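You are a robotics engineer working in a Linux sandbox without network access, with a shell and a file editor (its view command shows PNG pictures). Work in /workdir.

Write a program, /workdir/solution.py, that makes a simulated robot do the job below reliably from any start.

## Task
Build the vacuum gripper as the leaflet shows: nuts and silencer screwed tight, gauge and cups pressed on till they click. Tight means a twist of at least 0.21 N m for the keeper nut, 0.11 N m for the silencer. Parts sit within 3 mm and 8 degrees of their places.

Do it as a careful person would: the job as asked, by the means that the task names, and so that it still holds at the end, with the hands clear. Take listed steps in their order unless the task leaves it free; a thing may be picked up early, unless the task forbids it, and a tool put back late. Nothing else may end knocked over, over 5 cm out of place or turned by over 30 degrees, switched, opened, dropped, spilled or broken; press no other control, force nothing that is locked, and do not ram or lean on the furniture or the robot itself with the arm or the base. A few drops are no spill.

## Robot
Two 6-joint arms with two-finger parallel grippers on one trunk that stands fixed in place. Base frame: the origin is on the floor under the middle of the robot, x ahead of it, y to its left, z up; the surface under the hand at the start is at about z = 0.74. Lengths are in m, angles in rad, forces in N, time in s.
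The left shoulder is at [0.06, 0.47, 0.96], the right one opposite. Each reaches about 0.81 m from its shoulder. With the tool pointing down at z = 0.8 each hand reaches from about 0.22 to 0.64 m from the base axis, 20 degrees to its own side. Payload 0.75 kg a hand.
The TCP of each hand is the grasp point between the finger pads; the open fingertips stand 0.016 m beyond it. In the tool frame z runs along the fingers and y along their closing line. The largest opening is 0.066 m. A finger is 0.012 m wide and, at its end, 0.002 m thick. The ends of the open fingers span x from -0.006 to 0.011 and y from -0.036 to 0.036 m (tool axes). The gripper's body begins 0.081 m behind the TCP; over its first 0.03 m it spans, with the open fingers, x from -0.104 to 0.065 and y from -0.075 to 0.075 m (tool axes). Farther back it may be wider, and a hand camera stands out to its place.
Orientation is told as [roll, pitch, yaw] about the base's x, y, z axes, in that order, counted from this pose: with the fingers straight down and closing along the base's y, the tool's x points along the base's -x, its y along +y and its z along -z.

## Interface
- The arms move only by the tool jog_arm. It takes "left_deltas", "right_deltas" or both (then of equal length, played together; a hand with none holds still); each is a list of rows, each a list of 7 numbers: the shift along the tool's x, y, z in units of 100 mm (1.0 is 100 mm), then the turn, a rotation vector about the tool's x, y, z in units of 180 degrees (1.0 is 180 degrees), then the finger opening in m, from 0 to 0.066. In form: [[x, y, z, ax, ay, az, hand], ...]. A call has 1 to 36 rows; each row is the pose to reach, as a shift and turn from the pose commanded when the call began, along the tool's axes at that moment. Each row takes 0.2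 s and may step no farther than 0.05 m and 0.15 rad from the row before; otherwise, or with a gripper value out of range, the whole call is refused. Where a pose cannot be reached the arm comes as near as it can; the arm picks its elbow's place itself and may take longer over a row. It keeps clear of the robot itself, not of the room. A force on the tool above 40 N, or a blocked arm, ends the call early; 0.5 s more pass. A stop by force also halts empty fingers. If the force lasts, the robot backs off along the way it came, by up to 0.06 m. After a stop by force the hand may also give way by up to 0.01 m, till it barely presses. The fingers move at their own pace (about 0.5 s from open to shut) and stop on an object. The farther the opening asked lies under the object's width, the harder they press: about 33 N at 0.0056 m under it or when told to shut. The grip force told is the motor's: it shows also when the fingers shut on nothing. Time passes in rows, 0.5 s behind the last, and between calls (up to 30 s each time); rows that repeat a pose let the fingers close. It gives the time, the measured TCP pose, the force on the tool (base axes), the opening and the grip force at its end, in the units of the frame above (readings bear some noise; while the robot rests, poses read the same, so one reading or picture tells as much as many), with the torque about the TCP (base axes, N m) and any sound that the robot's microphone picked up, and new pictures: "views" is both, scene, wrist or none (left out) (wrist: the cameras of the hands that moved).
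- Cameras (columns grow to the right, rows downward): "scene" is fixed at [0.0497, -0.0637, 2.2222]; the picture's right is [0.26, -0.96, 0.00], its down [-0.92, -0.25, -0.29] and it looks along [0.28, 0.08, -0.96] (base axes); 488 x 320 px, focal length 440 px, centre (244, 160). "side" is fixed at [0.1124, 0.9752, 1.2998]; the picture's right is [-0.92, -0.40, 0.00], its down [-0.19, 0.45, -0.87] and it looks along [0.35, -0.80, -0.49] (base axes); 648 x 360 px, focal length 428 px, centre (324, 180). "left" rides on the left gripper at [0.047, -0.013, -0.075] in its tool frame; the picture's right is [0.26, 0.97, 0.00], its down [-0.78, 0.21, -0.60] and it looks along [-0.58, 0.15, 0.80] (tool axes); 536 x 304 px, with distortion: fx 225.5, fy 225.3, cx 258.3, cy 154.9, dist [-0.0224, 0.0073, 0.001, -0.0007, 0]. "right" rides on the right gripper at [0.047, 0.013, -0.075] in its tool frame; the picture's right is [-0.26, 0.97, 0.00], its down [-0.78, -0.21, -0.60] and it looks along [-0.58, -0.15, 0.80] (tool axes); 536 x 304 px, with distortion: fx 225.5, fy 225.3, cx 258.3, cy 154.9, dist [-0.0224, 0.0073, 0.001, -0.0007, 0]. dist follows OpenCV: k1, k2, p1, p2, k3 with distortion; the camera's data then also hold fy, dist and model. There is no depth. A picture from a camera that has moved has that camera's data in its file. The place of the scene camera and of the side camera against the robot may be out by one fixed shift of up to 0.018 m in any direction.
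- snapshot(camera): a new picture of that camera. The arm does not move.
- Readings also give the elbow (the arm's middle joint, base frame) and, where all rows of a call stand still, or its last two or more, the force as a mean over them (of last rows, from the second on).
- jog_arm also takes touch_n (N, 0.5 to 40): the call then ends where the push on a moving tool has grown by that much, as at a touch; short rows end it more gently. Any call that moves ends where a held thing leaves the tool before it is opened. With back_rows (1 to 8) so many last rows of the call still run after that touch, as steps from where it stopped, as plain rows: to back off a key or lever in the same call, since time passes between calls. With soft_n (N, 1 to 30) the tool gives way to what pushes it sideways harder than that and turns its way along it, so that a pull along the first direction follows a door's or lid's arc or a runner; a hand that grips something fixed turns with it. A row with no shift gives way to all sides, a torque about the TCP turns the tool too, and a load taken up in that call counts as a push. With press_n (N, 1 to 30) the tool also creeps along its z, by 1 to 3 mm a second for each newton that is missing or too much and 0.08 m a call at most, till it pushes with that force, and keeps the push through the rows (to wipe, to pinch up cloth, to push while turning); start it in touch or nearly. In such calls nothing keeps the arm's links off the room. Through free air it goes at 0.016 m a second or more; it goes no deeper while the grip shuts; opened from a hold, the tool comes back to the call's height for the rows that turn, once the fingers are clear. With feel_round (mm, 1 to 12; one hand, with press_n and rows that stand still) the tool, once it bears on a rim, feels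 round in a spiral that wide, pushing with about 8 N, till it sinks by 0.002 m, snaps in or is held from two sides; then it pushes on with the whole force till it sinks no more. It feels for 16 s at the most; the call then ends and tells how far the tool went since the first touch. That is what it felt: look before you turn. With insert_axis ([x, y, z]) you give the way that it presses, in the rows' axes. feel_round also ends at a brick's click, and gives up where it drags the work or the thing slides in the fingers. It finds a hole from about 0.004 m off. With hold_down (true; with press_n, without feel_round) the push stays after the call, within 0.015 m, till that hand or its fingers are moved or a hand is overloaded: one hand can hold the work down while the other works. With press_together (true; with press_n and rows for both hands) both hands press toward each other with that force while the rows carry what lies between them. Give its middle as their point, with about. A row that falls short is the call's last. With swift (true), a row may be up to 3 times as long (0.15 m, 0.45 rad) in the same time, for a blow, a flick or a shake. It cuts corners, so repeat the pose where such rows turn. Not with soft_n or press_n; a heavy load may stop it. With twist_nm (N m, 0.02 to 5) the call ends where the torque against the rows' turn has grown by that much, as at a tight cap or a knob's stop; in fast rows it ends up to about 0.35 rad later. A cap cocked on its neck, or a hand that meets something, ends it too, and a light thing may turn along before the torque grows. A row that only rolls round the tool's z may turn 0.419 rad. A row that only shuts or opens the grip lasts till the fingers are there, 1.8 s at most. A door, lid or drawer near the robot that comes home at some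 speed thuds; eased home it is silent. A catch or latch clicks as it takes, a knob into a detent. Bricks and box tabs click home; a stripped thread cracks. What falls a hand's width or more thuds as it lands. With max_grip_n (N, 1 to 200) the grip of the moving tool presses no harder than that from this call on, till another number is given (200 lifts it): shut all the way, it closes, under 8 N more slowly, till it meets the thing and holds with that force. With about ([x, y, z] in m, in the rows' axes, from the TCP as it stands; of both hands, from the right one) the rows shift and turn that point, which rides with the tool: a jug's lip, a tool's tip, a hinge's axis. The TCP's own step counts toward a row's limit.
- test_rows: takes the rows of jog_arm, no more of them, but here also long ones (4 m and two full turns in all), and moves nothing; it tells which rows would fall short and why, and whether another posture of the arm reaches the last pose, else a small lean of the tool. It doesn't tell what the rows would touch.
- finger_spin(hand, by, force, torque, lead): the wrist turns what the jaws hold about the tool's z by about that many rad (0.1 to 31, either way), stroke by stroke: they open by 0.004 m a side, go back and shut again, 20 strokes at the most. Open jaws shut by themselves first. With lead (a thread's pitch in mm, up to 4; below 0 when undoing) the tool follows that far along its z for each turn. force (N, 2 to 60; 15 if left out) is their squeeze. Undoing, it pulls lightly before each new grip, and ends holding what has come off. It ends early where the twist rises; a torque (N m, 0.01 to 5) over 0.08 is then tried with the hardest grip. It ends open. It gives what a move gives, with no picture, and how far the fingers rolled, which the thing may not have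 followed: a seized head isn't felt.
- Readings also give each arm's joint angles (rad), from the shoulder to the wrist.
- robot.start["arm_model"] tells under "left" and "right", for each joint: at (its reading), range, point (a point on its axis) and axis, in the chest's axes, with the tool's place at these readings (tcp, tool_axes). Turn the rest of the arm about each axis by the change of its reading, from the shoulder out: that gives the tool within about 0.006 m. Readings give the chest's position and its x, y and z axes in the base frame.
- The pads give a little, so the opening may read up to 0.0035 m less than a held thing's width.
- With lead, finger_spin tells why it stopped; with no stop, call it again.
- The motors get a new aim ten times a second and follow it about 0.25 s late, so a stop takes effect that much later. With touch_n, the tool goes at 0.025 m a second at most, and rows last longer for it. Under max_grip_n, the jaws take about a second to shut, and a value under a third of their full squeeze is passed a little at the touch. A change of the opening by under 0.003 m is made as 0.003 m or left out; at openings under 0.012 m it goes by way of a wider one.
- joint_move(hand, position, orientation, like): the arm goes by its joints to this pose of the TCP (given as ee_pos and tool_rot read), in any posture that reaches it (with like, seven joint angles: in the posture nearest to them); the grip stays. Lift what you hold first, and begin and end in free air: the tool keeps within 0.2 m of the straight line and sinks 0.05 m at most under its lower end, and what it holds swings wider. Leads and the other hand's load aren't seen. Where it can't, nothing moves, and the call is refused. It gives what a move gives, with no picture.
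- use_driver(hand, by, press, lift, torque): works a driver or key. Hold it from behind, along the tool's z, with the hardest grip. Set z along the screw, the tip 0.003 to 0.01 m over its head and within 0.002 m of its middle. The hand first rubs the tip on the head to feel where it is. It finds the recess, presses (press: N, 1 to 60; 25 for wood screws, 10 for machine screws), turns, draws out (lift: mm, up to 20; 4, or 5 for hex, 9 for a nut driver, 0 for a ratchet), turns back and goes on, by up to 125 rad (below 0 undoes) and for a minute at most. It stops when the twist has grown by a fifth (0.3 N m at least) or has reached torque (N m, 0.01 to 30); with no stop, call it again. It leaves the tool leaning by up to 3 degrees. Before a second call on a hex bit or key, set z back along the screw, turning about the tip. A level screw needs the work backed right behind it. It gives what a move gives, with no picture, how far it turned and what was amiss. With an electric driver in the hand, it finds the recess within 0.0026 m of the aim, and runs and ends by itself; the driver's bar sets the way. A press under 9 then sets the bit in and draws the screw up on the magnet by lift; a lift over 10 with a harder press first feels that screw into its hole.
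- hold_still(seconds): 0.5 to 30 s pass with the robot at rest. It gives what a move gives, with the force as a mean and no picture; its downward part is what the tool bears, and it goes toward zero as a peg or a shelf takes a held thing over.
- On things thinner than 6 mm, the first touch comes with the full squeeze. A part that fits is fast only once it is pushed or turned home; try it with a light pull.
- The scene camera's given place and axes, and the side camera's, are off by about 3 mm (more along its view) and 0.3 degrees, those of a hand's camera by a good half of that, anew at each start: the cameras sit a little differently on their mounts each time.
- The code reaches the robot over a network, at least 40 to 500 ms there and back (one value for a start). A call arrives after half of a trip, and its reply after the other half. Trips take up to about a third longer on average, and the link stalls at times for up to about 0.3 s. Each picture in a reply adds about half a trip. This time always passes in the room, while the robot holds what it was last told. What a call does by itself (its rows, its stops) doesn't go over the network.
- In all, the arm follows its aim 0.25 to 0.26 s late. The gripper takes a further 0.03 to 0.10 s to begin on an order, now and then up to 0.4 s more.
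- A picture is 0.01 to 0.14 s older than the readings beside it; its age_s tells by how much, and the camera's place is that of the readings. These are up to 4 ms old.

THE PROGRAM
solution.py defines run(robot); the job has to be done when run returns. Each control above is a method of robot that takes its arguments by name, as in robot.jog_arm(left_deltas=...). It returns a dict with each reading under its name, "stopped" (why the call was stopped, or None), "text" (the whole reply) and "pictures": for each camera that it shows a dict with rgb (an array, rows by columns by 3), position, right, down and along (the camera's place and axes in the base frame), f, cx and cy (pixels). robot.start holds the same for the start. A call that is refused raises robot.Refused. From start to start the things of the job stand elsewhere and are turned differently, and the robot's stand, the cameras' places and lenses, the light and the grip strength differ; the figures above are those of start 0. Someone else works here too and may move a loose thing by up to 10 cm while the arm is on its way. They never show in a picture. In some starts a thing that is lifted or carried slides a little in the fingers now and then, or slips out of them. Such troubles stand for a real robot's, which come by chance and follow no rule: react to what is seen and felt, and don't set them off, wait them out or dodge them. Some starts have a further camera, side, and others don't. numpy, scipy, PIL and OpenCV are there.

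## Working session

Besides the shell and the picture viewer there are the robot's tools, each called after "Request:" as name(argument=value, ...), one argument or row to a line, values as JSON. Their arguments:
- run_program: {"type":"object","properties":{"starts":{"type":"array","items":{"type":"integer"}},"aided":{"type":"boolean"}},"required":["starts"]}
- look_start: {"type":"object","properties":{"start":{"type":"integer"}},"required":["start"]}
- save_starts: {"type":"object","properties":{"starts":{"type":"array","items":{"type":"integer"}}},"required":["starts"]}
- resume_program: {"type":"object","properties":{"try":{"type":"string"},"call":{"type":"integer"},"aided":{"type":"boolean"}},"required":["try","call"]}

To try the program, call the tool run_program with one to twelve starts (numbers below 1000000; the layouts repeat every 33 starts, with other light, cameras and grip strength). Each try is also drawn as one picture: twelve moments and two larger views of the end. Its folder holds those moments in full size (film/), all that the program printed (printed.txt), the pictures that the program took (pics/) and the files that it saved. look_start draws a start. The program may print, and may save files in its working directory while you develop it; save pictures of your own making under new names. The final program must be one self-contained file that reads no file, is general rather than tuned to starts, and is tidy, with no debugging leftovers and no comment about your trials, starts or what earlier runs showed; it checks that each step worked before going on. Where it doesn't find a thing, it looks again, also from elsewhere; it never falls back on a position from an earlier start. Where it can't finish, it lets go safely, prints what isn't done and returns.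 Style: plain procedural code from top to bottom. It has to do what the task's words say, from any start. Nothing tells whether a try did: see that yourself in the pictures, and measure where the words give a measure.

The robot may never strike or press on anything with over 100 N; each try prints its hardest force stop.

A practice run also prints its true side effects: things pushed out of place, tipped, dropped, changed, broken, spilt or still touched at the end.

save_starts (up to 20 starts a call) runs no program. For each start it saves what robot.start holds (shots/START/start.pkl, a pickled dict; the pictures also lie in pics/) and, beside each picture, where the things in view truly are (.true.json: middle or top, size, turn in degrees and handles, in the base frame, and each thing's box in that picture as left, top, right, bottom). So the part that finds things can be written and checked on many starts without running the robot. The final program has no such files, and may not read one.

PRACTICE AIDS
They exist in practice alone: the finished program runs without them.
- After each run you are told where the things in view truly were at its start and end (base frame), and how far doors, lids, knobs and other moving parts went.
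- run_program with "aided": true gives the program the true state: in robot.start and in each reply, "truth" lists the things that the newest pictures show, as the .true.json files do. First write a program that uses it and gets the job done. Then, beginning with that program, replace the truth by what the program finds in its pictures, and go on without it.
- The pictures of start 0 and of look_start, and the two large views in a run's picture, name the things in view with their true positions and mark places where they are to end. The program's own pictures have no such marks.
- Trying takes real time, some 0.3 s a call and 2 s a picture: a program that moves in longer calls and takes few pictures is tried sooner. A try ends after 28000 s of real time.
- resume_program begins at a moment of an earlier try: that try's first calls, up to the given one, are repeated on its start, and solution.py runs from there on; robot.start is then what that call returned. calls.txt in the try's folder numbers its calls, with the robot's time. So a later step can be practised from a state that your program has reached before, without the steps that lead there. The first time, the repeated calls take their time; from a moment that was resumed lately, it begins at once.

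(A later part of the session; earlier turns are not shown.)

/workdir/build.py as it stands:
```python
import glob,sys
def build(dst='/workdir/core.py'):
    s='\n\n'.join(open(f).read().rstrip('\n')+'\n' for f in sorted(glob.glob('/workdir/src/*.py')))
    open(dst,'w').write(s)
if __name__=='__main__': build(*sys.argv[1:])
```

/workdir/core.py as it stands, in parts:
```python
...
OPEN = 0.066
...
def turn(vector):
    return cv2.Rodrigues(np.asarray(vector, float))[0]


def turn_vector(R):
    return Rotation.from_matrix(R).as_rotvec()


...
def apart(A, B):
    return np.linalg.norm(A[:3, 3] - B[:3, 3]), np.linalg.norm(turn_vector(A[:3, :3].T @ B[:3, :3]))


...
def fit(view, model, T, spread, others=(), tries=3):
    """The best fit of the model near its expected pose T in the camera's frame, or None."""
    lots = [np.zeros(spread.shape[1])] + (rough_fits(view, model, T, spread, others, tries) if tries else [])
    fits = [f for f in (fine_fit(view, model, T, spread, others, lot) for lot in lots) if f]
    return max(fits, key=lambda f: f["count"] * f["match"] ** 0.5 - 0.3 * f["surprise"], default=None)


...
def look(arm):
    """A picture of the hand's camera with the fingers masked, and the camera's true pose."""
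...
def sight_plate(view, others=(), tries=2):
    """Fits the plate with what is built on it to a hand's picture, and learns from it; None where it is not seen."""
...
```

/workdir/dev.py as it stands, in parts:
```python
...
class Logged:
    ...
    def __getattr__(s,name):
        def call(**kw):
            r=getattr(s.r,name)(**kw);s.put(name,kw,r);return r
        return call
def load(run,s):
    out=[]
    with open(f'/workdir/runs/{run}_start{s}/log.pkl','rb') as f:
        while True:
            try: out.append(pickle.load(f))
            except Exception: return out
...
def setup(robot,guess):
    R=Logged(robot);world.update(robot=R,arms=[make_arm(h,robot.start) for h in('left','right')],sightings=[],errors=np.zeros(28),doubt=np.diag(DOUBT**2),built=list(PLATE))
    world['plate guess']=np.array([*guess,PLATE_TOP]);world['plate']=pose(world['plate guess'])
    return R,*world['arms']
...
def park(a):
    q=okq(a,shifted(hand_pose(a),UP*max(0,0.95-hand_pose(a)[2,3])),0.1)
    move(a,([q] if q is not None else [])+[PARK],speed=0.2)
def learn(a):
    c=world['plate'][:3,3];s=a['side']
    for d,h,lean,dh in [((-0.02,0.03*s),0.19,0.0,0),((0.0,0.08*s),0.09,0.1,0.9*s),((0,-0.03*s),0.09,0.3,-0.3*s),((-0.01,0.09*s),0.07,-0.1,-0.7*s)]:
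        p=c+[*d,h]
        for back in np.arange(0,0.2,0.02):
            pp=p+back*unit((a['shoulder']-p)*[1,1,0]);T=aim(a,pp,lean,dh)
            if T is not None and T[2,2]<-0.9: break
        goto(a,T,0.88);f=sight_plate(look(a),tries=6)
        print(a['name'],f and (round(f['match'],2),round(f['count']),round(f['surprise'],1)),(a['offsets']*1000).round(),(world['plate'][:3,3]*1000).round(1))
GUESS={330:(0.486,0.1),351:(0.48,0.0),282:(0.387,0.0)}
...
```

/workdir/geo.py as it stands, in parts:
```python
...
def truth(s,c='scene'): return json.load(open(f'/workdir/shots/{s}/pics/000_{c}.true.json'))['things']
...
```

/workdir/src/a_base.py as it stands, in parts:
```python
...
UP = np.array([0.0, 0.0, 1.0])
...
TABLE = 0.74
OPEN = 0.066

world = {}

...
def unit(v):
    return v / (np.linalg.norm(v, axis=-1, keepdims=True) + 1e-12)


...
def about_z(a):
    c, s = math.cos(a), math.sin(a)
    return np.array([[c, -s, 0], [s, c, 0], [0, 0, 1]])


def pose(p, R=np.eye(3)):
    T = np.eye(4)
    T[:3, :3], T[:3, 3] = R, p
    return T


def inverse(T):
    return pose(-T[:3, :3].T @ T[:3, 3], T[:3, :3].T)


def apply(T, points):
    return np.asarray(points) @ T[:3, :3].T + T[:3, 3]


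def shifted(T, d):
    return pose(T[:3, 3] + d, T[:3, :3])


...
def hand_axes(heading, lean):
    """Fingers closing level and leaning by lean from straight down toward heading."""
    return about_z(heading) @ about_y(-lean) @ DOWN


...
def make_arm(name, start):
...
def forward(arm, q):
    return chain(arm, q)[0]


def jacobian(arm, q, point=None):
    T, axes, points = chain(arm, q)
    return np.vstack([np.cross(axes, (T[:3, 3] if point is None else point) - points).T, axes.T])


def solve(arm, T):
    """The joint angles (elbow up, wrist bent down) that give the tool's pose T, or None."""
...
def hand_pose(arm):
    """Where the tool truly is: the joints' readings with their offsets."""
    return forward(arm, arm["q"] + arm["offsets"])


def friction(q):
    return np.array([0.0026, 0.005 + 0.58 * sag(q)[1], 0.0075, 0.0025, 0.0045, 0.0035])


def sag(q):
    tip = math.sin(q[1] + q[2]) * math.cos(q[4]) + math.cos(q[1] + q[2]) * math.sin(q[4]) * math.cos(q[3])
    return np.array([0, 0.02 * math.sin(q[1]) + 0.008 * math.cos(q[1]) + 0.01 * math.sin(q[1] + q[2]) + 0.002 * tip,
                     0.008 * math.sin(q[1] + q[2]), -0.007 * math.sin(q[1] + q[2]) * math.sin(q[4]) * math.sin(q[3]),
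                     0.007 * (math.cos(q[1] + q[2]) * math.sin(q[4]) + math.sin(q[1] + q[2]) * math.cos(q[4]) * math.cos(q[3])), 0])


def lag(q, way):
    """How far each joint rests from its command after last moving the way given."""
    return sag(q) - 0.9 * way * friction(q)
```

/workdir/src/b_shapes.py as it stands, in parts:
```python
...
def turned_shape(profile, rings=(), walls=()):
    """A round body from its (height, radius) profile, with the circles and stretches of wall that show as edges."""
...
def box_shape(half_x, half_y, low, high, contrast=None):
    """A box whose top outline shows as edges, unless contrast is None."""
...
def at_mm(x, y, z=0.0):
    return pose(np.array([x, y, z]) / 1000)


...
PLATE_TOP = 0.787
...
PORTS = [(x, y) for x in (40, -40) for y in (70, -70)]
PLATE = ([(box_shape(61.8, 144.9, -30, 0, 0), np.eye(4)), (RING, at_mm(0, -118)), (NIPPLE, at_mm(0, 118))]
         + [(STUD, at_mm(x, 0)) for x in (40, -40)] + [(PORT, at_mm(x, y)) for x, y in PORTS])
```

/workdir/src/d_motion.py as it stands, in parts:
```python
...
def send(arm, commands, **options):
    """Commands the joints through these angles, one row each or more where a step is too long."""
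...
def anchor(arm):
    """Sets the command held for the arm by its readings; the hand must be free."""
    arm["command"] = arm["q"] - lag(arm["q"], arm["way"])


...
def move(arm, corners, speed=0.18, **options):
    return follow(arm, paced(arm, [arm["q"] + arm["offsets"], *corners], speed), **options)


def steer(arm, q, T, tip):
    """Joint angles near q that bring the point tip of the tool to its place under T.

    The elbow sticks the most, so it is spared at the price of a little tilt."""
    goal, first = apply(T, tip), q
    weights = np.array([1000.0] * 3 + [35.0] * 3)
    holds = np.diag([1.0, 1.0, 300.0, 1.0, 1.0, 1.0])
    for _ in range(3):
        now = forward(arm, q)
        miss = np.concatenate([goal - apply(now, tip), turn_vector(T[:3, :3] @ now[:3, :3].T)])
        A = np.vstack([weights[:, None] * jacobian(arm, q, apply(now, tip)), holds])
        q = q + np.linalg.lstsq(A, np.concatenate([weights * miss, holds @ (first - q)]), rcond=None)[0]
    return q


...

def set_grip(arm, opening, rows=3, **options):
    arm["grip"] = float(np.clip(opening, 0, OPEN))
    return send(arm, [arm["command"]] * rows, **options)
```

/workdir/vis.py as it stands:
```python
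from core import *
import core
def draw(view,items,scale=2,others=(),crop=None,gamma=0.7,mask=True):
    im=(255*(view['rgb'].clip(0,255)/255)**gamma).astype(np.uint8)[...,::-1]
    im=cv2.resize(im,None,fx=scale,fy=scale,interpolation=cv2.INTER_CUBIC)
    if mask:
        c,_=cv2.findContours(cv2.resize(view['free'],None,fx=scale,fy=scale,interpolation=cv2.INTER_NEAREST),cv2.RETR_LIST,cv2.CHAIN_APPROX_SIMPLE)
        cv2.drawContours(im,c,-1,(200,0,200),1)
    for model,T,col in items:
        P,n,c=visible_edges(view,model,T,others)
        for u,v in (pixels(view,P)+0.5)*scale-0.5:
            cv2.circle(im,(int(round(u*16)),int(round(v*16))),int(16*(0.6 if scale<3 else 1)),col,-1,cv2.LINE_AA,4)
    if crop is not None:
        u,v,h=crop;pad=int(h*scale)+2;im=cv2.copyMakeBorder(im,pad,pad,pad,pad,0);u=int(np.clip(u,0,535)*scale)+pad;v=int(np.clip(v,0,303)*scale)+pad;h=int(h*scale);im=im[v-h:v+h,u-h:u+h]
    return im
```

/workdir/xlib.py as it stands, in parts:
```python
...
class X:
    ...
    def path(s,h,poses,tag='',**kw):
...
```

View /workdir/v/a.png

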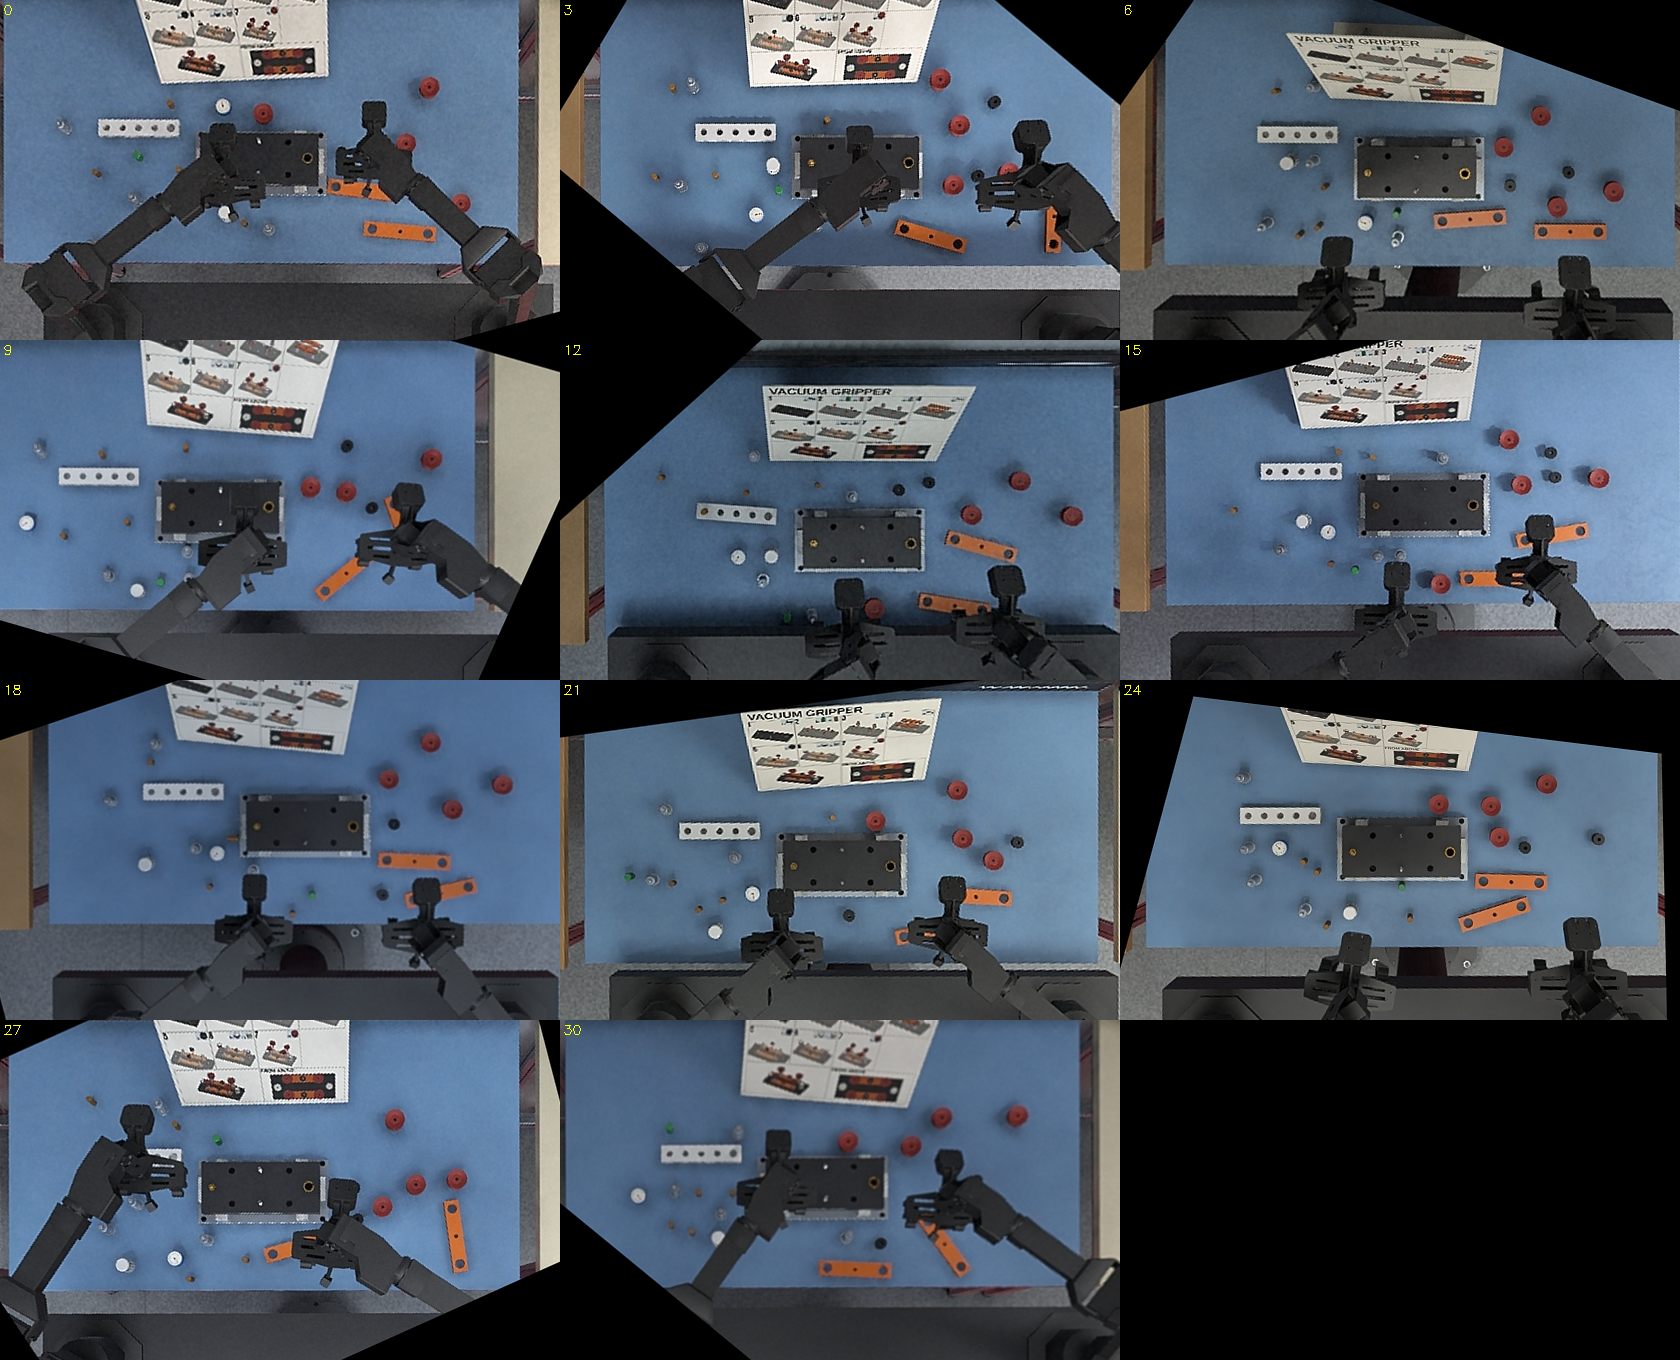

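```bash
cd /workdir && cat >> src/b_shapes.py <<'E'

FILTER = turned_shape([(0, 7), (30, 7)], [(0, 7, 0), (30, 6.9, 0)], [(1, 7, 29, 7, 0)])
CARTRIDGE = turned_shape([(0, 9), (32, 9)], [(0, 9, 0), (32, 8.1, 0)], [(1, 9, 30, 9, 0)])
STEM = turned_shape([(0, 15), (3, 15), (3, 11), (38, 11), (38, 4.7), (50, 4.7)],
                    [(3, 15, 0), (38, 11, 0), (50, 3.8, 0)], [(4, 11, 37, 11, 0), (42, 4.7, 49, 4.7, 0)])
NUT = turned_shape([(0, 8), (7.5, 8), (7.5, 14.5), (21, 14.5)], [(21, 14.5, 0), (7.5, 14.5, 0), (21, 4.2, 0)],
                   [(8.5, 14.5, 20, 14.5, 0)])
GAUGE = turned_shape([(0, 9), (14, 9), (14, 20), (30, 20)], [(30, 18, -1), (14, 20, 0)], [(15, 20, 28, 20, 0)])
SILENCER = turned_shape([(0, 16.6), (20, 16.6), (20, 16), (41.5, 16)], [(41.5, 14.4, -1)],
                        [(6, 16.6, 18, 16.6, 0), (22, 16, 39, 16, 0)])
CUP = turned_shape([(0, 9), (12, 9), (22, 23.3), (28, 14), (36, 24)], [(36, 23.9, 0), (22, 23.3, 0)])
BAR = ([(box_shape(18, 90, 0, 10, 0), np.eye(4)), (turned_shape([], [(10, 4.65, 0)]), np.eye(4))]
       + [(turned_shape([], [(10, 12.3, 0)]), at_mm(0, y)) for y in (70, -70)])


def part_kind(name, model, steps, hold, width):
    """steps: (half length, radius, top) of the upright blocks that enclose it; hold: the height at which it is gripped."""
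    return {"name": name, "model": model if isinstance(model, list) else [(model, np.eye(4))],
            "steps": np.array(steps) / 1000, "height": steps[-1][2] / 1000, "hold": hold / 1000, "width": width / 1000}


KINDS = {kind["name"]: kind for kind in (
    part_kind("filter", FILTER, [(0, 7, 30)], 26, 14),
    part_kind("cartridge", CARTRIDGE, [(0, 9, 32)], 28, 18),
    part_kind("stem", STEM, [(0, 15, 3), (0, 11, 38), (0, 6, 50)], 29, 22),
    part_kind("bar", BAR, [(75, 21, 10)], 10, 36),
    part_kind("nut", NUT, [(0, 15, 21)], 16, 29),
    part_kind("gauge", GAUGE, [(0, 21, 30)], 24, 40),
    part_kind("silencer", SILENCER, [(0, 17, 42)], 30, 33),
    part_kind("cup", CUP, [(0, 24, 36)], 25, 47))}
E
python - <<'E'
s=open('/workdir/src/d_motion.py').read()
a=s.index('def steer(');b=s.index('def set_grip(')
s=s[:a]+'''def slide(arm, shift, tip, speed=0.03, rest=0, free=True, **options):
    """Shifts the point tip of the tool with no commanded turn, allowing for the play that friction gives each joint."""
    q, command, way = arm["q"] + arm["offsets"], arm["command"], arm["way"]
    origin, aim, play = apply(forward(arm, q), tip), forward(arm, command), 0.9 * friction(q)
    n = int(np.linalg.norm(shift) / (0.2 * speed)) + 1
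    sent, commands = np.zeros(3), []
    for k in range(n):
        goal, best = origin + np.asarray(shift) * (k + 1) / n, None
        for _ in range(25):
            trial = solve(arm, shifted(aim, sent))
            if trial is None:
                break
            change = trial - command + sag(trial) - sag(command)
            taken = np.clip(way + change / play, -1, 1)
            moved = q + change - (taken - way) * play
            miss = goal - apply(forward(arm, moved), tip)
            if best is None or np.linalg.norm(miss) < best[0]:
                best = np.linalg.norm(miss), sent, trial, taken, moved
            if best[0] < 0.00005:
                break
            sent = sent + 0.7 * miss
        if best:
            _, sent, command, way, q = best
        commands.append(command)
    arm["way"] = way
    reply = send(arm, commands + commands[-1:] * rest, **options)
    if free:
        anchor(arm)
    return reply


def push(arm, wrench, point, rest=1, **options):
    """Commands the joints beyond their readings by as much as gives this force and torque at point."""
    lead = jacobian(arm, arm["q"] + arm["offsets"], point).T @ wrench / STIFFNESS
    return send(arm, [arm["q"] - lag(arm["q"], arm["way"]) + lead] * rest, **options)


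'''+s[b:]
open('/workdir/src/d_motion.py','w').write(s)
s=open('/workdir/src/a_base.py').read()
s=s.replace('OPEN = 0.066\n','OPEN = 0.066\nSTIFFNESS = np.array([100, 265, 235, 72, 72, 30])\n')
open('/workdir/src/a_base.py','w').write(s)
E
cat > src/f_plan.py <<'E'
# ------------------------------------------------------ keeping the hand clear

GRIP = np.array([0.0025, 0.0, 0.007])
TRAVEL = 0.92
PARK = np.array([-1.2, -0.45, 2.0, 0.0, 1.59, 0.0])
LEANS = np.radians(np.arange(0, 46, 5))


def box_skin(x0, x1, y0, y1, z0, z1):
    """Points about 11 mm apart on a box's sides and front, given in mm."""
    axes = [np.linspace(a, b, int(abs(b - a) / 11) + 2) for a, b in ((x0, x1), (y0, y1), (z0, z1))]
    x, y, z = (grid.ravel() for grid in np.meshgrid(*axes))
    return np.column_stack([x, y, z])[(x == x0) | (x == x1) | (y == y0) | (y == y1) | (z == z1)] / 1000


def finger_skin():
    rings = []
    for z in range(16, -76, -9):
        low, high = np.interp(-z, [-16, 40, 75], [-3, -18, -25]), np.interp(-z, [-16, 40, 60], [8, 24, 34])
        rings.append(box_skin(low, high, 0, np.interp(-z, [-16, 40, 60], [3, 20, 32]), z, z + 1e-3))
    skin = np.vstack(rings)
    return np.unique(skin.round(4), axis=0)


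FINGER = finger_skin()
BODY = np.vstack([box_skin(-30, 30, -75, 75, -111, -81), box_skin(-104, -30, -26, 26, -125, -81),
                  box_skin(30, 65, -28, 28, -100, -72), box_skin(-35, 35, -40, 40, -170, -111)])


def hand_skin(opening):
    finger = FINGER + [0, opening / 2, 0]
    return np.vstack([finger, finger * [1, -1, 1], BODY])


def block(T, half_x, half_y, radius, top):
    """An upright box with rounded corners: its middle, the way it is turned, its half sizes and its top."""
    return [T[0, 3], T[1, 3], *unit(T[:2, 0]), half_x, half_y, radius, top]


def part_blocks(part):
    T, kind = part["T"], part["kind"]
    if T[2, 2] > 0.9:
        return [block(T, 0, half, radius + part["doubt"], T[2, 3] + top) for half, radius, top in kind["steps"]]
    middle, (half, radius, _) = apply(T, UP * kind["height"] / 2), kind["steps"][0]
    return [block(pose(middle), 0, 0, math.hypot(half + radius, kind["height"] / 2) + part["doubt"], middle[2] + radius)]


def blocks(skip=None):
    """All that the hand has to keep clear of, but for the part skip."""
    plate = world["plate"]
    rows = [block(plate, 2, 2, 0, TABLE - 0.002), block(plate, 0.062, 0.145, 0, plate[2, 3]), block(plate, 0.081, 0.167, 0, TABLE + 0.032),
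            block(plate @ at_mm(0, -118), 0, 0, 0.0125, plate[2, 3] + 0.0055), block(plate @ at_mm(0, 118), 0, 0, 0.008, plate[2, 3] + 0.013)]
    rows += [block(plate @ at_mm(x, 0), 0, 0, 0.005, plate[2, 3] + 0.021) for x in (40, -40)] + world["furniture"]
    for part in world["parts"]:
        if part is not skip and part["T"] is not None:
            rows += part_blocks(part)
    return np.array(rows)


def gaps(points, rows):
    """Each point's distance from each block."""
    x, y, c, s, half_x, half_y, radius, top = rows.T
    dx, dy = points[:, :1] - x, points[:, 1:2] - y
    u, v = abs(c * dx + s * dy) - half_x, abs(c * dy - s * dx) - half_y
    side = np.hypot(np.maximum(u, 0), np.maximum(v, 0)) + np.minimum(np.maximum(u, v), 0) - radius
    over = points[:, 2:] - top
    return np.hypot(np.maximum(side, 0), np.maximum(over, 0)) + np.minimum(np.maximum(side, over), 0)


def clearance(T, skin, rows):
    """The least distance of the points skin, carried by T, from the blocks; at most 0.05."""
    points = apply(T, skin)
    points = points[points[:, 2] < rows[:, 7].max() + 0.05]
    rows = rows[gaps(T[None, :3, 3], rows)[0] < 0.24]
    return min(0.05, gaps(points, rows).min()) if len(points) and len(rows) else 0.05


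def strain(q):
    """How awkward a posture is; infinite where it is out of bounds."""
    if q is None or not (0.58 < q[2] < 2.8 and 0.3 < q[4] < 2.1 and abs(q[3]) < 1.4 and abs(q[5]) < 2.7 and q[1] < 1.15):
        return math.inf
    return 2 * max(0.0, 1.0 - q[2]) + 0.4 * q[3] ** 2 + 0.05 * q[5] ** 2 + max(0.0, 0.6 - q[4])


def grip_pose(point, heading, lean):
    R = hand_axes(heading, lean)
    return pose(point - R @ GRIP, R)


def bearing(arm, point):
    return math.atan2(point[1] - arm["shoulder"][1], point[0] - arm["shoulder"][0])


def stance_cost(arm, T, skin, rows, rise):
    """The cost of bringing the hand down by rise to T."""
    cost = max(strain(solve(arm, T)), strain(solve(arm, shifted(T, rise * UP))))
    if cost == math.inf:
        return cost
    beside = rows[rows[:, 7] > T[2, 3] - 0.006]
    gap = min(clearance(T, skin, rows[rows[:, 7] <= T[2, 3] - 0.006]) + 0.005,
              clearance(T, skin, beside) if len(beside) else 1, clearance(T, skin[skin[:, 2] < -0.02], rows))
    return cost + (0.008 / gap) ** 2 if gap > 0.002 else math.inf


def stances(arm, point, opening, rows, headings=None, leans=LEANS, rise=0.045):
    """For each lean the best (cost, heading) with which the hand can grip at point."""
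    skin, best = hand_skin(opening), {}
    if headings is None:
        headings = bearing(arm, point) + np.radians(np.arange(-120, 121, 10))
    for lean in leans:
        trials = sorted((strain(solve(arm, grip_pose(point, heading, lean))), heading) for heading in headings)
        for least, heading in trials:
            if least + 0.1 < best.get(lean, (math.inf,))[0]:
                cost = stance_cost(arm, grip_pose(point, heading, lean), skin, rows, rise)
                if cost < best.get(lean, (math.inf,))[0]:
                    best[lean] = cost, heading
    return best


def raised(arm, T, height, back=0.0):
    """Joint angles for T lifted to height, drawn toward the shoulder by back, or by more where reach asks for it."""
    inward = unit((arm["shoulder"] - T[:3, 3]) * [1, 1, 0])
    for draw in np.arange(back, back + 0.1, 0.005):
        q = solve(arm, shifted(T, draw * inward + UP * max(0.0, height - T[2, 3])))
        if q is not None and q[2] > 0.52:
            return q
    return solve(arm, T)


def travel(arm, goal, **options):
    """Up from where the hand is, across clear of everything, and down to the joint angles goal."""
    here, there, rows = hand_pose(arm), forward(arm, goal), blocks(arm["held"])
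    skin = hand_skin(max(arm["grip"], arm["opening"]))[::2]
    if arm["held"]:
        half, radius, _ = arm["held"]["kind"]["steps"].max(0) * 1000
        skin = np.vstack([skin, apply(arm["in hand"], box_skin(-radius, radius, -half - radius, half + radius, -1, 0))])
    routes = []
    for height, back in ((TRAVEL, 0), (TRAVEL, 0.05), (TRAVEL + 0.04, 0.05), (TRAVEL + 0.04, 0.12), (TRAVEL + 0.09, 0.2)):
        corners = [raised(arm, here, TRAVEL), raised(arm, here, height, back), raised(arm, there, height, back), raised(arm, there, TRAVEL)]
        way = np.vstack([np.linspace(a, b, int(abs(a - b).max() / 0.06) + 2) for a, b in zip(corners, corners[1:])])
        ends = min(clearance(forward(arm, q), skin, rows) for q in (way[0], way[-1]))
        routes.append((min(clearance(forward(arm, q), skin, rows) for q in way), corners))
        if routes[-1][0] > min(0.025, ends - 0.002):
            break
    corners = max(routes, key=lambda route: route[0])[1]
    rising = [raised(arm, here, z) for z in np.arange(here[2, 3] + 0.025, TRAVEL, 0.025)]
    sinking = [raised(arm, there, z) for z in np.arange(there[2, 3] + 0.025, TRAVEL, 0.025)]
    return move(arm, rising + corners + sinking[::-1] + [goal], **options)
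E
cat > src/g_handle.py <<'E'
# --------------------------------------------------------- taking and placing

def bodies(view, skip=()):
    """The plate and the parts near the camera, which may hide things from it."""
    back = inverse(view["T"])
    near = [part for part in world["parts"] if part["T"] is not None and all(part is not other for other in skip)
            and np.linalg.norm(part["T"][:3, 3] - view["T"][:3, 3]) < 0.25]
    return [(PLATE[0][0], back @ world["plate"])] + [(shape, back @ part["T"] @ local) for part in near for shape, local in part["kind"]["model"]]


def spread_in(R, shifts, turns):
    """Ways in which a body may be off along and about the axes R."""
    spread = np.zeros((6, 6))
    spread[:3, :3], spread[3:, 3:] = R * shifts, R * turns
    return spread[:, np.concatenate([shifts, turns]) > 0]


def sight_part(view, part, doubt):
    """Fits a standing part to a picture near its expected place; gives the fit, with its place under 'place', or None."""
    yaw = 10 * doubt if part["kind"]["name"] == "bar" else 0
    spread = spread_in(view["T"][:3, :3].T, [doubt, doubt, 0.0015], [0.003, 0.003, yaw])
    found = fit(view, part["kind"]["model"], inverse(view["T"]) @ part["T"], spread, bodies(view, [part]), 4)
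    if found:
        found["place"] = view["T"] @ found["T"]
    return found


def sight_held(view, scale=1.0):
    """Fits the held part to the picture and notes how it lies in the hand."""
    arm = view["arm"]
    back, kind = inverse(arm["mount"]), arm["held"]["kind"]
    T = back @ arm["in hand"]
    spread = spread_in(back[:3, :3], [0.0012 * scale, 0.0005, 0.0012 * scale], [0.008, 0.025 * scale, 0.008])
    spread[:3] += np.cross(spread[3:].T, T[:3, 3] - apply(back, GRIP)).T
    found = fit(view, kind["model"], T, spread, (), 3)
    if found:
        found["in hand"] = arm["mount"] @ found["T"]
    return found


def tip_of(arm, tip=GRIP):
    return apply(hand_pose(arm), tip)
E
python build.py && python - <<'E'
from dev import *
import geo,time
print(FINGER.shape,BODY.shape)
class R: pass
st=geo.load(0);world.update(arms=[make_arm(h,st) for h in('left','right')],plate=pose([0.487,0.094,PLATE_TOP]),furniture=[],parts=[])
NAMES={'bronze filter':'filter','cup stem':'stem','keeper bar':'bar','ejector cartridge':'cartridge','bellows cup':'cup','keeper nut':'nut'}
for t in geo.truth(0): world['parts'].append(dict(kind=KINDS[NAMES[t['name']]],T=pose([*t['centre'][:2],TABLE],about_z(math.radians(t['yaw']-90))),doubt=0.003))
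a=world['arms'][0]
for p in world['parts'][:4]:
    t=time.time();b=stances(a,apply(p['T'],UP*p['kind']['hold']),p['kind']['width']+0.02,blocks(p));print(p['kind']['name'],round(time.time()-t,2),{round(math.degrees(l)):(round(c,2),round(math.degrees(h))) for l,(c,h) in b.items()})
for xy in PORTS+[(0,-118)]:
  for a in world['arms']:
    t=time.time();b=stances(a,apply(world['plate']@at_mm(*xy),UP*0.014),0.024,blocks());print(xy,a['name'],round(time.time()-t,2),{round(math.degrees(l)):(round(c,2),round(math.degrees(h))) for l,(c,h) in b.items()})
E
```

```text
(176, 3) (740, 3)
filter 0.07 {0: (np.float64(0.84), -14), 5: (np.float64(0.41), -14), 10: (np.float64(0.12), -14), 15: (np.float64(0.12), -14), 20: (np.float64(0.12), -14), 25: (np.float64(0.19), 6), 30: (np.float64(0.33), -44), 35: (np.float64(0.46), -84), 40: (np.float64(0.53), -84), 45: (np.float64(0.61), -84)}
stem 0.01 {0: (np.float64(0.26), 12), 5: (np.float64(0.38), 12), 10: (np.float64(0.46), -108), 15: (np.float64(0.46), 122), 20: (np.float64(0.51), -108), 25: (np.float64(0.55), 122), 30: (np.float64(0.62), -88)}
filter 0.12 {0: (np.float64(0.15), -73), 5: (np.float64(0.17), -73), 10: (np.float64(0.19), -63), 15: (np.float64(0.26), -73), 20: (np.float64(0.37), -73), 25: (np.float64(0.46), -123), 30: (np.float64(0.5), -123), 35: (np.float64(0.54), -123), 40: (np.float64(0.59), -143), 45: (np.float64(0.61), -143)}
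stem 0.02 {0: (np.float64(0.09), 13), 5: (np.float64(0.09), 13), 10: (np.float64(0.09), 13), 15: (np.float64(0.1), 13), 20: (np.float64(0.18), -17), 25: (np.float64(0.3), -27), 30: (np.float64(0.42), -87), 35: (np.float64(0.45), 113), 40: (np.float64(0.51), 103), 45: (np.float64(0.56), -77)}
(40, 70) left 0.18 {0: (np.float64(0.83), -33), 5: (np.float64(0.7), -33), 10: (np.float64(0.76), -33), 15: (np.float64(0.81), -33), 20: (np.float64(0.85), -33), 25: (np.float64(0.95), -13), 30: (np.float64(1.11), -63), 35: (np.float64(1.23), -113), 40: (np.float64(1.27), -113), 45: (np.float64(1.29), -113)}
(40, 70) right 0.01 {}
(40, -70) left 0.06 {20: (np.float64(1.36), -44), 25: (np.float64(1.02), -44), 30: (np.float64(0.9), -44), 35: (np.float64(1.01), -24), 40: (np.float64(1.15), -14), 45: (np.float64(1.28), -4)}
(40, -70) right 0.04 {30: (np.float64(1.38), 47), 35: (np.float64(1.04), 47), 40: (np.float64(1.04), 47), 45: (np.float64(1.19), 77)}
(-40, 70) left 0.2 {0: (np.float64(0.64), -38), 5: (np.float64(0.7), -38), 10: (np.float64(0.76), -38), 15: (np.float64(0.81), -38), 20: (np.float64(0.94), -68), 25: (np.float64(1.09), -78), 30: (np.float64(1.22), -138), 35: (np.float64(1.25), -148), 40: (np.float64(1.26), -148), 45: (np.float64(1.28), -138)}
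(-40, 70) right 0.01 {}
(-40, -70) left 0.13 {5: (np.float64(1.19), -49), 10: (np.float64(0.88), -49), 15: (np.float64(0.81), -49), 20: (np.float64(0.85), -49), 25: (np.float64(0.88), -49), 30: (np.float64(1.04), -69), 35: (np.float64(1.18), -19), 40: (np.float64(1.27), 11), 45: (np.float64(1.3), 21)}
(-40, -70) right 0.07 {15: (np.float64(1.31), 52), 20: (np.float64(0.98), 52), 25: (np.float64(0.88), 52), 30: (np.float64(0.93), 42), 35: (np.float64(1.08), 52), 40: (np.float64(1.21), 22), 45: (np.float64(1.3), 2)}
(0, -118) left 0.05 {20: (np.float64(3.62), -49), 25: (np.float64(3.36), -49), 30: (np.float64(3.16), -49), 35: (np.float64(3.23), -69), 40: (np.float64(3.28), -19), 45: (np.float64(3.25), -9)}
(0, -118) right 0.09 {10: (np.float64(3.69), 46), 15: (np.float64(3.05), 46), 20: (np.float64(2.92), 46), 25: (np.float64(3.08), 46), 30: (np.float64(3.22), 56), 35: (np.float64(3.34), 76), 40: (np.float64(3.39), -4), 45: (np.float64(3.31), -14)}
```

```bash
cd /workdir && python - <<'E'
s=open('src/f_plan.py').read()
a=s.index('def clearance(');b=s.index('def strain(')
s=s[:a]+'''def clearance(T, skin, rows):
    """The least distance of the points skin, carried by T, from the blocks; fingertips may come close to what is under them."""
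    points = apply(T, skin)
    rows = rows[gaps(T[None, :3, 3], rows)[0] < 0.24]
    low = points[:, 2] < rows[:, 7].max(initial=0) + 0.05
    if not low.any():
        return 0.05
    leave = 0.008 * np.outer(skin[low, 2] > -0.012, rows[:, 7] < T[2, 3] - 0.008)
    return min(0.05, (gaps(points[low], rows) + leave).min())


'''+s[b:]
a=s.index('    beside = rows');b=s.index('    return cost + (0.008')
s=s[:a]+'    gap = clearance(T, skin, rows)\n'+s[b:]
open('src/f_plan.py','w').write(s)
E
cat > exp.py <<'E'
"""experiments with aided coarse positions"""
from dev import *
import vis,os
NAMES={'bronze filter':'filter','cup stem':'stem','keeper bar':'bar','ejector cartridge':'cartridge','bellows cup':'cup','keeper nut':'nut'}
LOG=[]
def say(*a):
    if not LOG: LOG.append(open('notes.txt','w'))
    print('%4.0f #%d'%(world['reply']['time_s'] if 'reply' in world else 0,world['robot'].n),*a,file=LOG[0]);LOG[0].flush()
mm=lambda v,d=1:np.round(np.asarray(v)*1000,d).tolist()
EXTRA={0:[('gauge',0.607,0.19),('silencer',0.357,0.175),('nut',0.60,-0.30)],4:[('gauge',0.375,0.425),('silencer',0.625,0.362)],12:[]}
def which(robot): return {330:0,351:4,282:12}[min(GUESS,key=lambda k:abs(k-1000*robot.start['left_ee_pos'][0]))]
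def begin(robot,s=None):
    import geo
    s=which(robot) if s is None else s
    R,L,Rt=setup(robot,{0:(0.486,0.1),4:(0.48,0.0),12:(0.387,0.0)}[s]);world['parts']=[];world['furniture']=[];world['s']=s
    for t in geo.truth(s): world['parts'].append(dict(kind=KINDS[NAMES[t['name']]],T=pose([*t['centre'][:2],t['foot_top_z'][0]],about_z(math.radians(t['yaw']-90))),doubt=0.003,built=False))
    for k,x,y in EXTRA[s]: world['parts'].append(dict(kind=KINDS[k],T=pose([x,y,TABLE]),doubt=0.006,built=False))
    p=world['plate'][:3,3]
    world['furniture']=[block(pose(p+[0.085,0.305,0]),0.025,0.10,0,TABLE+0.025),block(pose([0.0,0,0]),0.17,0.6,0,0.83)]+[block(pose(p+[0.2+0.2+0.025*k,0.04,0]),0.2,0.25,0,TABLE+0.045*(k+1)) for k in range(7)]
    return R,L,Rt
def show(view,items,name):
    cv2.imwrite('%03d_%s.jpg'%(world['robot'].n,name),vis.draw(view,[(m,T,(0,255,255)) for m,T in items],2))
def fs(f): return 'none' if not f else 'm%.2f n%.0f s%.1f'%(f['match'],f['count'],f['surprise'])
def use(arm):
    for o in world['arms']:
        if o is not arm and abs(o['q']-PARK).max()>0.2: travel(o,PARK)
def choose(name,site,hold=None,only=None):
    kind=KINDS[name];hold=UP*kind['hold'] if hold is None else hold;best=(math.inf,)
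    for arm in world['arms']:
        put=stances(arm,apply(world['plate']@site,hold),kind['width']+0.01,blocks())
        for part in world['parts']:
            if part['kind'] is kind and not part['built'] and put:
                get=stances(arm,apply(part['T'],hold),min(OPEN,kind['width']+0.022),blocks(part),leans=list(put))
                for lean in get:
                    c=get[lean][0]+2*put[lean][0]+lean**2
                    if c<best[0] and (only is None or only(lean)): best=(c,arm,part,lean,get[lean][1],put[lean][1])
    return best
def pick(arm,part,heading,lean,hold=None):
    kind=part['kind'];hold=UP*kind['hold'] if hold is None else hold
    use(arm);arm['grip']=min(OPEN,kind['width']+0.022)
    travel(arm,solve(arm,shifted(grip_pose(apply(part['T'],hold),heading,lean),UP*0.045)))
    for rise,doubt in((0.018,0.006),(0,0.001),(0,0.001),(0,0.001)):
        v=look(arm);f=sight_part(v,part,doubt)
        if f: show(v,[(kind['model'],f['T'])],'pick')
        if f and f['match']>0.3: part['T']=f['place']
        miss=apply(part['T'],hold)+rise*UP-tip_of(arm);say('pick',kind['name'],fs(f),'miss',mm(miss-rise*UP*0),'at',mm(part['T'][:3,3]))
        if rise==0 and np.linalg.norm(miss)<0.0012: break
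        slide(arm,miss,GRIP,rest=1)
    H=inverse(hand_pose(arm))@part['T'];r=set_grip(arm,0);say('closed',mm(arm['opening']),r[arm['name']+'_grasp_force'],r['stopped'])
    H[1,3]-=apply(H,hold)[1];arm['in hand']=H;arm['held']=part;part['T']=None
    slide(arm,UP*0.03,GRIP,speed=0.06)
    v=look(arm);f=sight_held(v)
    if f:
        show(v,[(kind['model'],f['T'])],'held');say('held',fs(f),mm(f['in hand'][:3,3]-H[:3,3]),mm(turn_vector(f['in hand'][:3,:3]@H[:3,:3].T),0),mm(arm['opening']))
        if f['match']>0.4: arm['in hand']=f['in hand']
def measure(arm,site,tag='',held=True):
    """miss of the held part's origin to site, tilt"""
    v=look(arm);kind=arm['held']['kind'];h=sight_held(v,0.6) if held else None
    if h and h['match']>0.4: d=h['in hand'][:3,3]-arm['in hand'][:3,3];arm['in hand']=h['in hand']
    else: d=np.zeros(3)
    P=inverse(arm['mount'])@arm['in hand']
    f=sight_plate(v,[(s,P@l) for s,l in kind['model']])
    show(v,[(kind['model'],P)]+([(world['built'],f['T'])] if f else []),'hover')
    W=v['T']@P;G=world['plate']@site;miss=G[:3,3]-W[:3,3]
    say(tag,'held',fs(h),mm(d),'plate',fs(f),'miss',mm(miss),'tilt',mm(W[:2,2],0),truth_of(kind['name'],W[:3,3]))
    return miss,W
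def truth_of(name,p):
    r=world['robot'].last;T=[t for t in r.get('truth') or [] if NAMES.get(t['name'],t['name'].split()[-1])==name]
    if not T: return ''
    t=min(T,key=lambda t:np.linalg.norm(np.array(t['centre'][:2])-p[:2]));return 'TRUE %s foot %s tilt %s yaw %s'%(t['centre'][:2],t['foot_top_z'][0],t['tilt'],t['yaw'])
def hover(arm,site,entry,heading,lean,hold=None):
    kind=arm['held']['kind'];hold=UP*kind['hold'] if hold is None else hold;G=world['plate']@site
    T=grip_pose(apply(G,hold),heading,lean);T=shifted(T,G[:3,3]-(T@arm['in hand'])[:3,3]+UP*(entry+0.018))
    travel(arm,solve(arm,T))
    for k,rise in enumerate((0.008,0.003,0.003,0.003,0.003)):
        miss,W=measure(arm,site,'hover%d'%k);miss+=UP*(entry+rise)
        if k>1 and np.linalg.norm(miss[:2])<0.0005: break
        slide(arm,miss,arm['in hand'][:3,3],rest=1)
    return miss
def forces(arm,r):
    n=arm['name'];return 'F',r.get(n+'_mean force') or r[n+'_force'],'M',r[n+'_ft_torque'],'op',mm(arm['opening']),r['stopped'] or '',[l for l in r['text'].split('\n') if 'sound' in l.lower() or 'click' in l.lower()]
def release(arm,site,extra=0.012):
    part=arm['held'];set_grip(arm,min(OPEN,part['kind']['width']+extra));arm['held']=None;anchor(arm)
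    slide(arm,UP*0.03,GRIP,speed=0.06);part['T']=world['plate']@site;part['built']=True;part['doubt']=0
    v=look(arm);f=sight_plate(v,bodies(v)[1:]);S=spread_in(v['T'][:3,:3].T,[0.001,0.001,0.006],[0.02,0.02,0])
    g=fit(v,part['kind']['model'],inverse(v['T'])@part['T'],S,bodies(v,[part]),4)
    if g:
        show(v,[(part['kind']['model'],g['T'])],'placed');W=inverse(world['plate'])@v['T']@g['T'];say('placed',fs(f),fs(g),mm(W[:3,3]),mm(W[:2,2],0),truth_of(part['kind']['name'],part['T'][:3,3]))
def save(tag):
    w={k:v for k,v in world.items() if k not in('robot',)};pickle.dump(w,open('state_%s.pkl'%tag,'wb'));say('SAVED',tag)
E
python - <<'E'
s=open('/workdir/dev.py').read()
s=s.replace("r=getattr(s.r,name)(**kw);s.put(name,kw,r);return r","r=getattr(s.r,name)(**kw);s.put(name,kw,r);s.last=r;return r")
s=s.replace("        print(a['name'],f and","        0 and print(a['name'],f and")
open('/workdir/dev.py','w').write(s)
E
cat > solution.py <<'E'
import sys;sys.path.insert(0,'/workdir')
from exp import *
def run(robot):
    R,L,Rt=begin(robot)
    park(Rt);learn(L);park(L);learn(Rt);say('cal',mm(world['plate'][:3,3]),[mm(a['offsets'],0) for a in world['arms']]);save('cal')
    for name,xy in [('filter',PORTS[0]),('filter',PORTS[2]),('cartridge',(0,-118))]:
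        site=at_mm(*xy,-10);b=choose(name,site)
        if len(b)<2: say('no plan',name);continue
        c,arm,part,lean,h1,h2=b;say('PLAN',name,xy,arm['name'],round(c,2),np.degrees([lean,h1,h2]).round())
        pick(arm,part,h1,lean);hover(arm,site,0.01+(0.0055 if name=='cartridge' else 0),h2,lean)
        z0=tip_of(arm)[2]
        for k in range(8):
            r=slide(arm,-UP*0.004,arm['in hand'][:3,3],rest=2,free=False);say('down',4*k+4,mm(z0-tip_of(arm)[2]),*forces(arm,r));measure(arm,site,'  ',False)
            if (4*k+4)/1000-(z0-tip_of(arm)[2])>0.008: break
        release(arm,site)
    save('end')
E
python build.py; cat > fake.py <<'E'
"""a kinematic stand-in for smoke tests: perfect arm, blank pictures"""
import geo,copy,numpy as np,math
from scipy.spatial.transform import Rotation
import core
class Refused(Exception): pass
class Fake:
    Refused=Refused
    def __init__(s,n):
        s.start=geo.load(n);s.A={h:core.make_arm(h,s.start) for h in('left','right')};s.t=0;s.op={h:0.066 for h in s.A};s.calls=0
    def reply(s):
        r={'stopped':None,'text':'','time_s':s.t,'pictures':{}};s.calls+=1
        for h,a in s.A.items():
            q=np.zeros(7);q[core.JOINTS]=a['q'];r.update({h+'_joint angles':q,h+'_opening':s.op[h],h+'_force':[0,0,0],h+'_ft_torque':[0,0,0],h+'_grasp_force':0})
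        return r
    def jog_arm(s,left_deltas=None,right_deltas=None,**kw):
        for h,rows in(('left',left_deltas),('right',right_deltas)):
            if rows is None: continue
            assert 1<=len(rows)<=36;a=s.A[h];T0=core.forward(a,a['command']);last=np.eye(4)
            for r in rows:
                D=core.pose(np.array(r[:3])/10,core.turn(np.array(r[3:6])*math.pi));d,an=core.apart(last,D);assert d<=0.05 and an<=0.15 and 0<=r[6]<=0.066,(d,an,r);last=D
                q=core.solve(a,T0@D);assert q is not None;a['command']=q;pl=0.9*core.friction(q);c=q+core.sag(q);a['q']=np.clip(a['q'],c-pl,c+pl);s.t+=0.2;s.op[h]=max(r[6],0.014)
        s.t+=0.7;return s.reply()
    def snapshot(s,camera):
        r=s.reply();p=dict(s.start['pictures'][camera]);r['pictures']={camera:p};s.t+=0.3;return r
    def hold_still(s,seconds): s.t+=seconds;return s.reply()
E
mkdir -p /tmp/sm && cd /tmp/sm && rm -f * && time PYTHONPATH=/workdir python -c "
import fake,solution
solution.run(fake.Fake(0))" ; grep -n "PLAN\|no plan\|SAVED" notes.txt; sed -n 3,22p notes.txt | cut -c1-170
```

```text
Traceback (most recent call last):
  File "<string>", line 2, in <module>
    import fake,solution
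  File "/workdir/fake.py", line 2, in <module>
    import geo,copy,numpy as np,math
  File "/workdir/geo.py", line 1, in <module>
    import numpy as np,cv2,pickle,json
ModuleNotFoundError: No module named 'cv2'

real	0m0.170s
user	0m0.213s
sys	0m0.036s
grep: notes.txt: No such file or directory
sed: can't read notes.txt: No such file or directory
```

```bash
cd /workdir && cat > smoke.sh <<'E'
#!/bin/bash
cd /workdir && python build.py && mkdir -p /tmp/sm && cd /tmp/sm && rm -f * && python -c "
import sys;sys.path.insert(0,'/workdir')
import fake,solution
solution.run(fake.Fake(${1:-0}))"
E
chmod +x smoke.sh; time ./smoke.sh 0; cd /tmp/sm; grep -n "PLAN\|no plan\|SAVED" notes.txt; sed -n 3,22p notes.txt | cut -c1-170
```

```text
2:  37 #19 SAVED cal
3:  37 #19 PLAN filter (40, 70) left 0.7 [  5.   6. -33.]
29:  79 #54 PLAN filter (-40, 70) left 0.76 [  0. -93. -38.]
55: 114 #88 PLAN cartridge (0, -118) left 1.91 [ 30.  82. -49.]
81: 152 #122 SAVED end
  37 #19 PLAN filter (40, 70) left 0.7 [  5.   6. -33.]
  48 #22 pick filter m0.48 n35 s17.4 miss [-3.4, 24.7, -26.6] at [452.6, 533.8, 740.3]
  51 #24 pick filter m0.22 n19 s0.4 miss [-0.1, 0.0, -18.1] at [452.6, 533.8, 740.3]
  53 #26 pick filter m0.26 n25 s0.7 miss [-0.0, -0.0, -0.1] at [452.6, 533.8, 740.3]
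  55 #27 closed 14.0 0 None
  56 #29 held m0.27 n10 s0.1 [-0.0, 0.2, -0.1] [-1.0, 2.0, 0.0] 14.0
  61 #31 hover0 held m0.28 n10 s0.1 [0.0, 0.0, 0.0] plate none miss [-0.0, 0.1, -28.0] tilt [-1.0, -0.0] 
  62 #33 hover1 held m0.28 n10 s0.1 [0.0, 0.0, 0.0] plate none miss [0.0, 0.0, -18.0] tilt [-1.0, -0.0] 
  64 #35 hover2 held m0.28 n10 s0.1 [0.0, 0.0, 0.0] plate none miss [0.0, 0.0, -13.0] tilt [-1.0, -0.0] 
  65 #36 down 4 4.0 F [0, 0, 0] M [0, 0, 0] op 14.0  []
  65 #37    held none [0.0, 0.0, 0.0] plate none miss [0.0, 0.0, -9.0] tilt [-1.0, -0.0] 
  67 #38 down 8 7.9 F [0, 0, 0] M [0, 0, 0] op 14.0  []
  67 #39    held none [0.0, 0.0, 0.0] plate none miss [0.0, 0.0, -5.1] tilt [-1.0, -0.0] 
  68 #40 down 12 11.9 F [0, 0, 0] M [0, 0, 0] op 14.0  []
  68 #41    held none [0.0, 0.0, 0.0] plate none miss [0.0, 0.0, -1.1] tilt [-1.0, -0.0] 
  70 #42 down 16 15.9 F [0, 0, 0] M [0, 0, 0] op 14.0  []
  70 #43    held none [0.0, 0.0, 0.0] plate none miss [0.0, 0.0, 2.8] tilt [-1.0, -0.0] 
  72 #44 down 20 19.8 F [0, 0, 0] M [0, 0, 0] op 14.0  []
  72 #45    held none [0.0, 0.0, 0.0] plate none miss [0.0, 0.0, 6.8] tilt [-1.0, -0.0] 
  73 #46 down 24 23.8 F [0, 0, 0] M [0, 0, 0] op 14.0  []
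real	0m19.652s
user	0m18.540s
sys	0m1.458s
```

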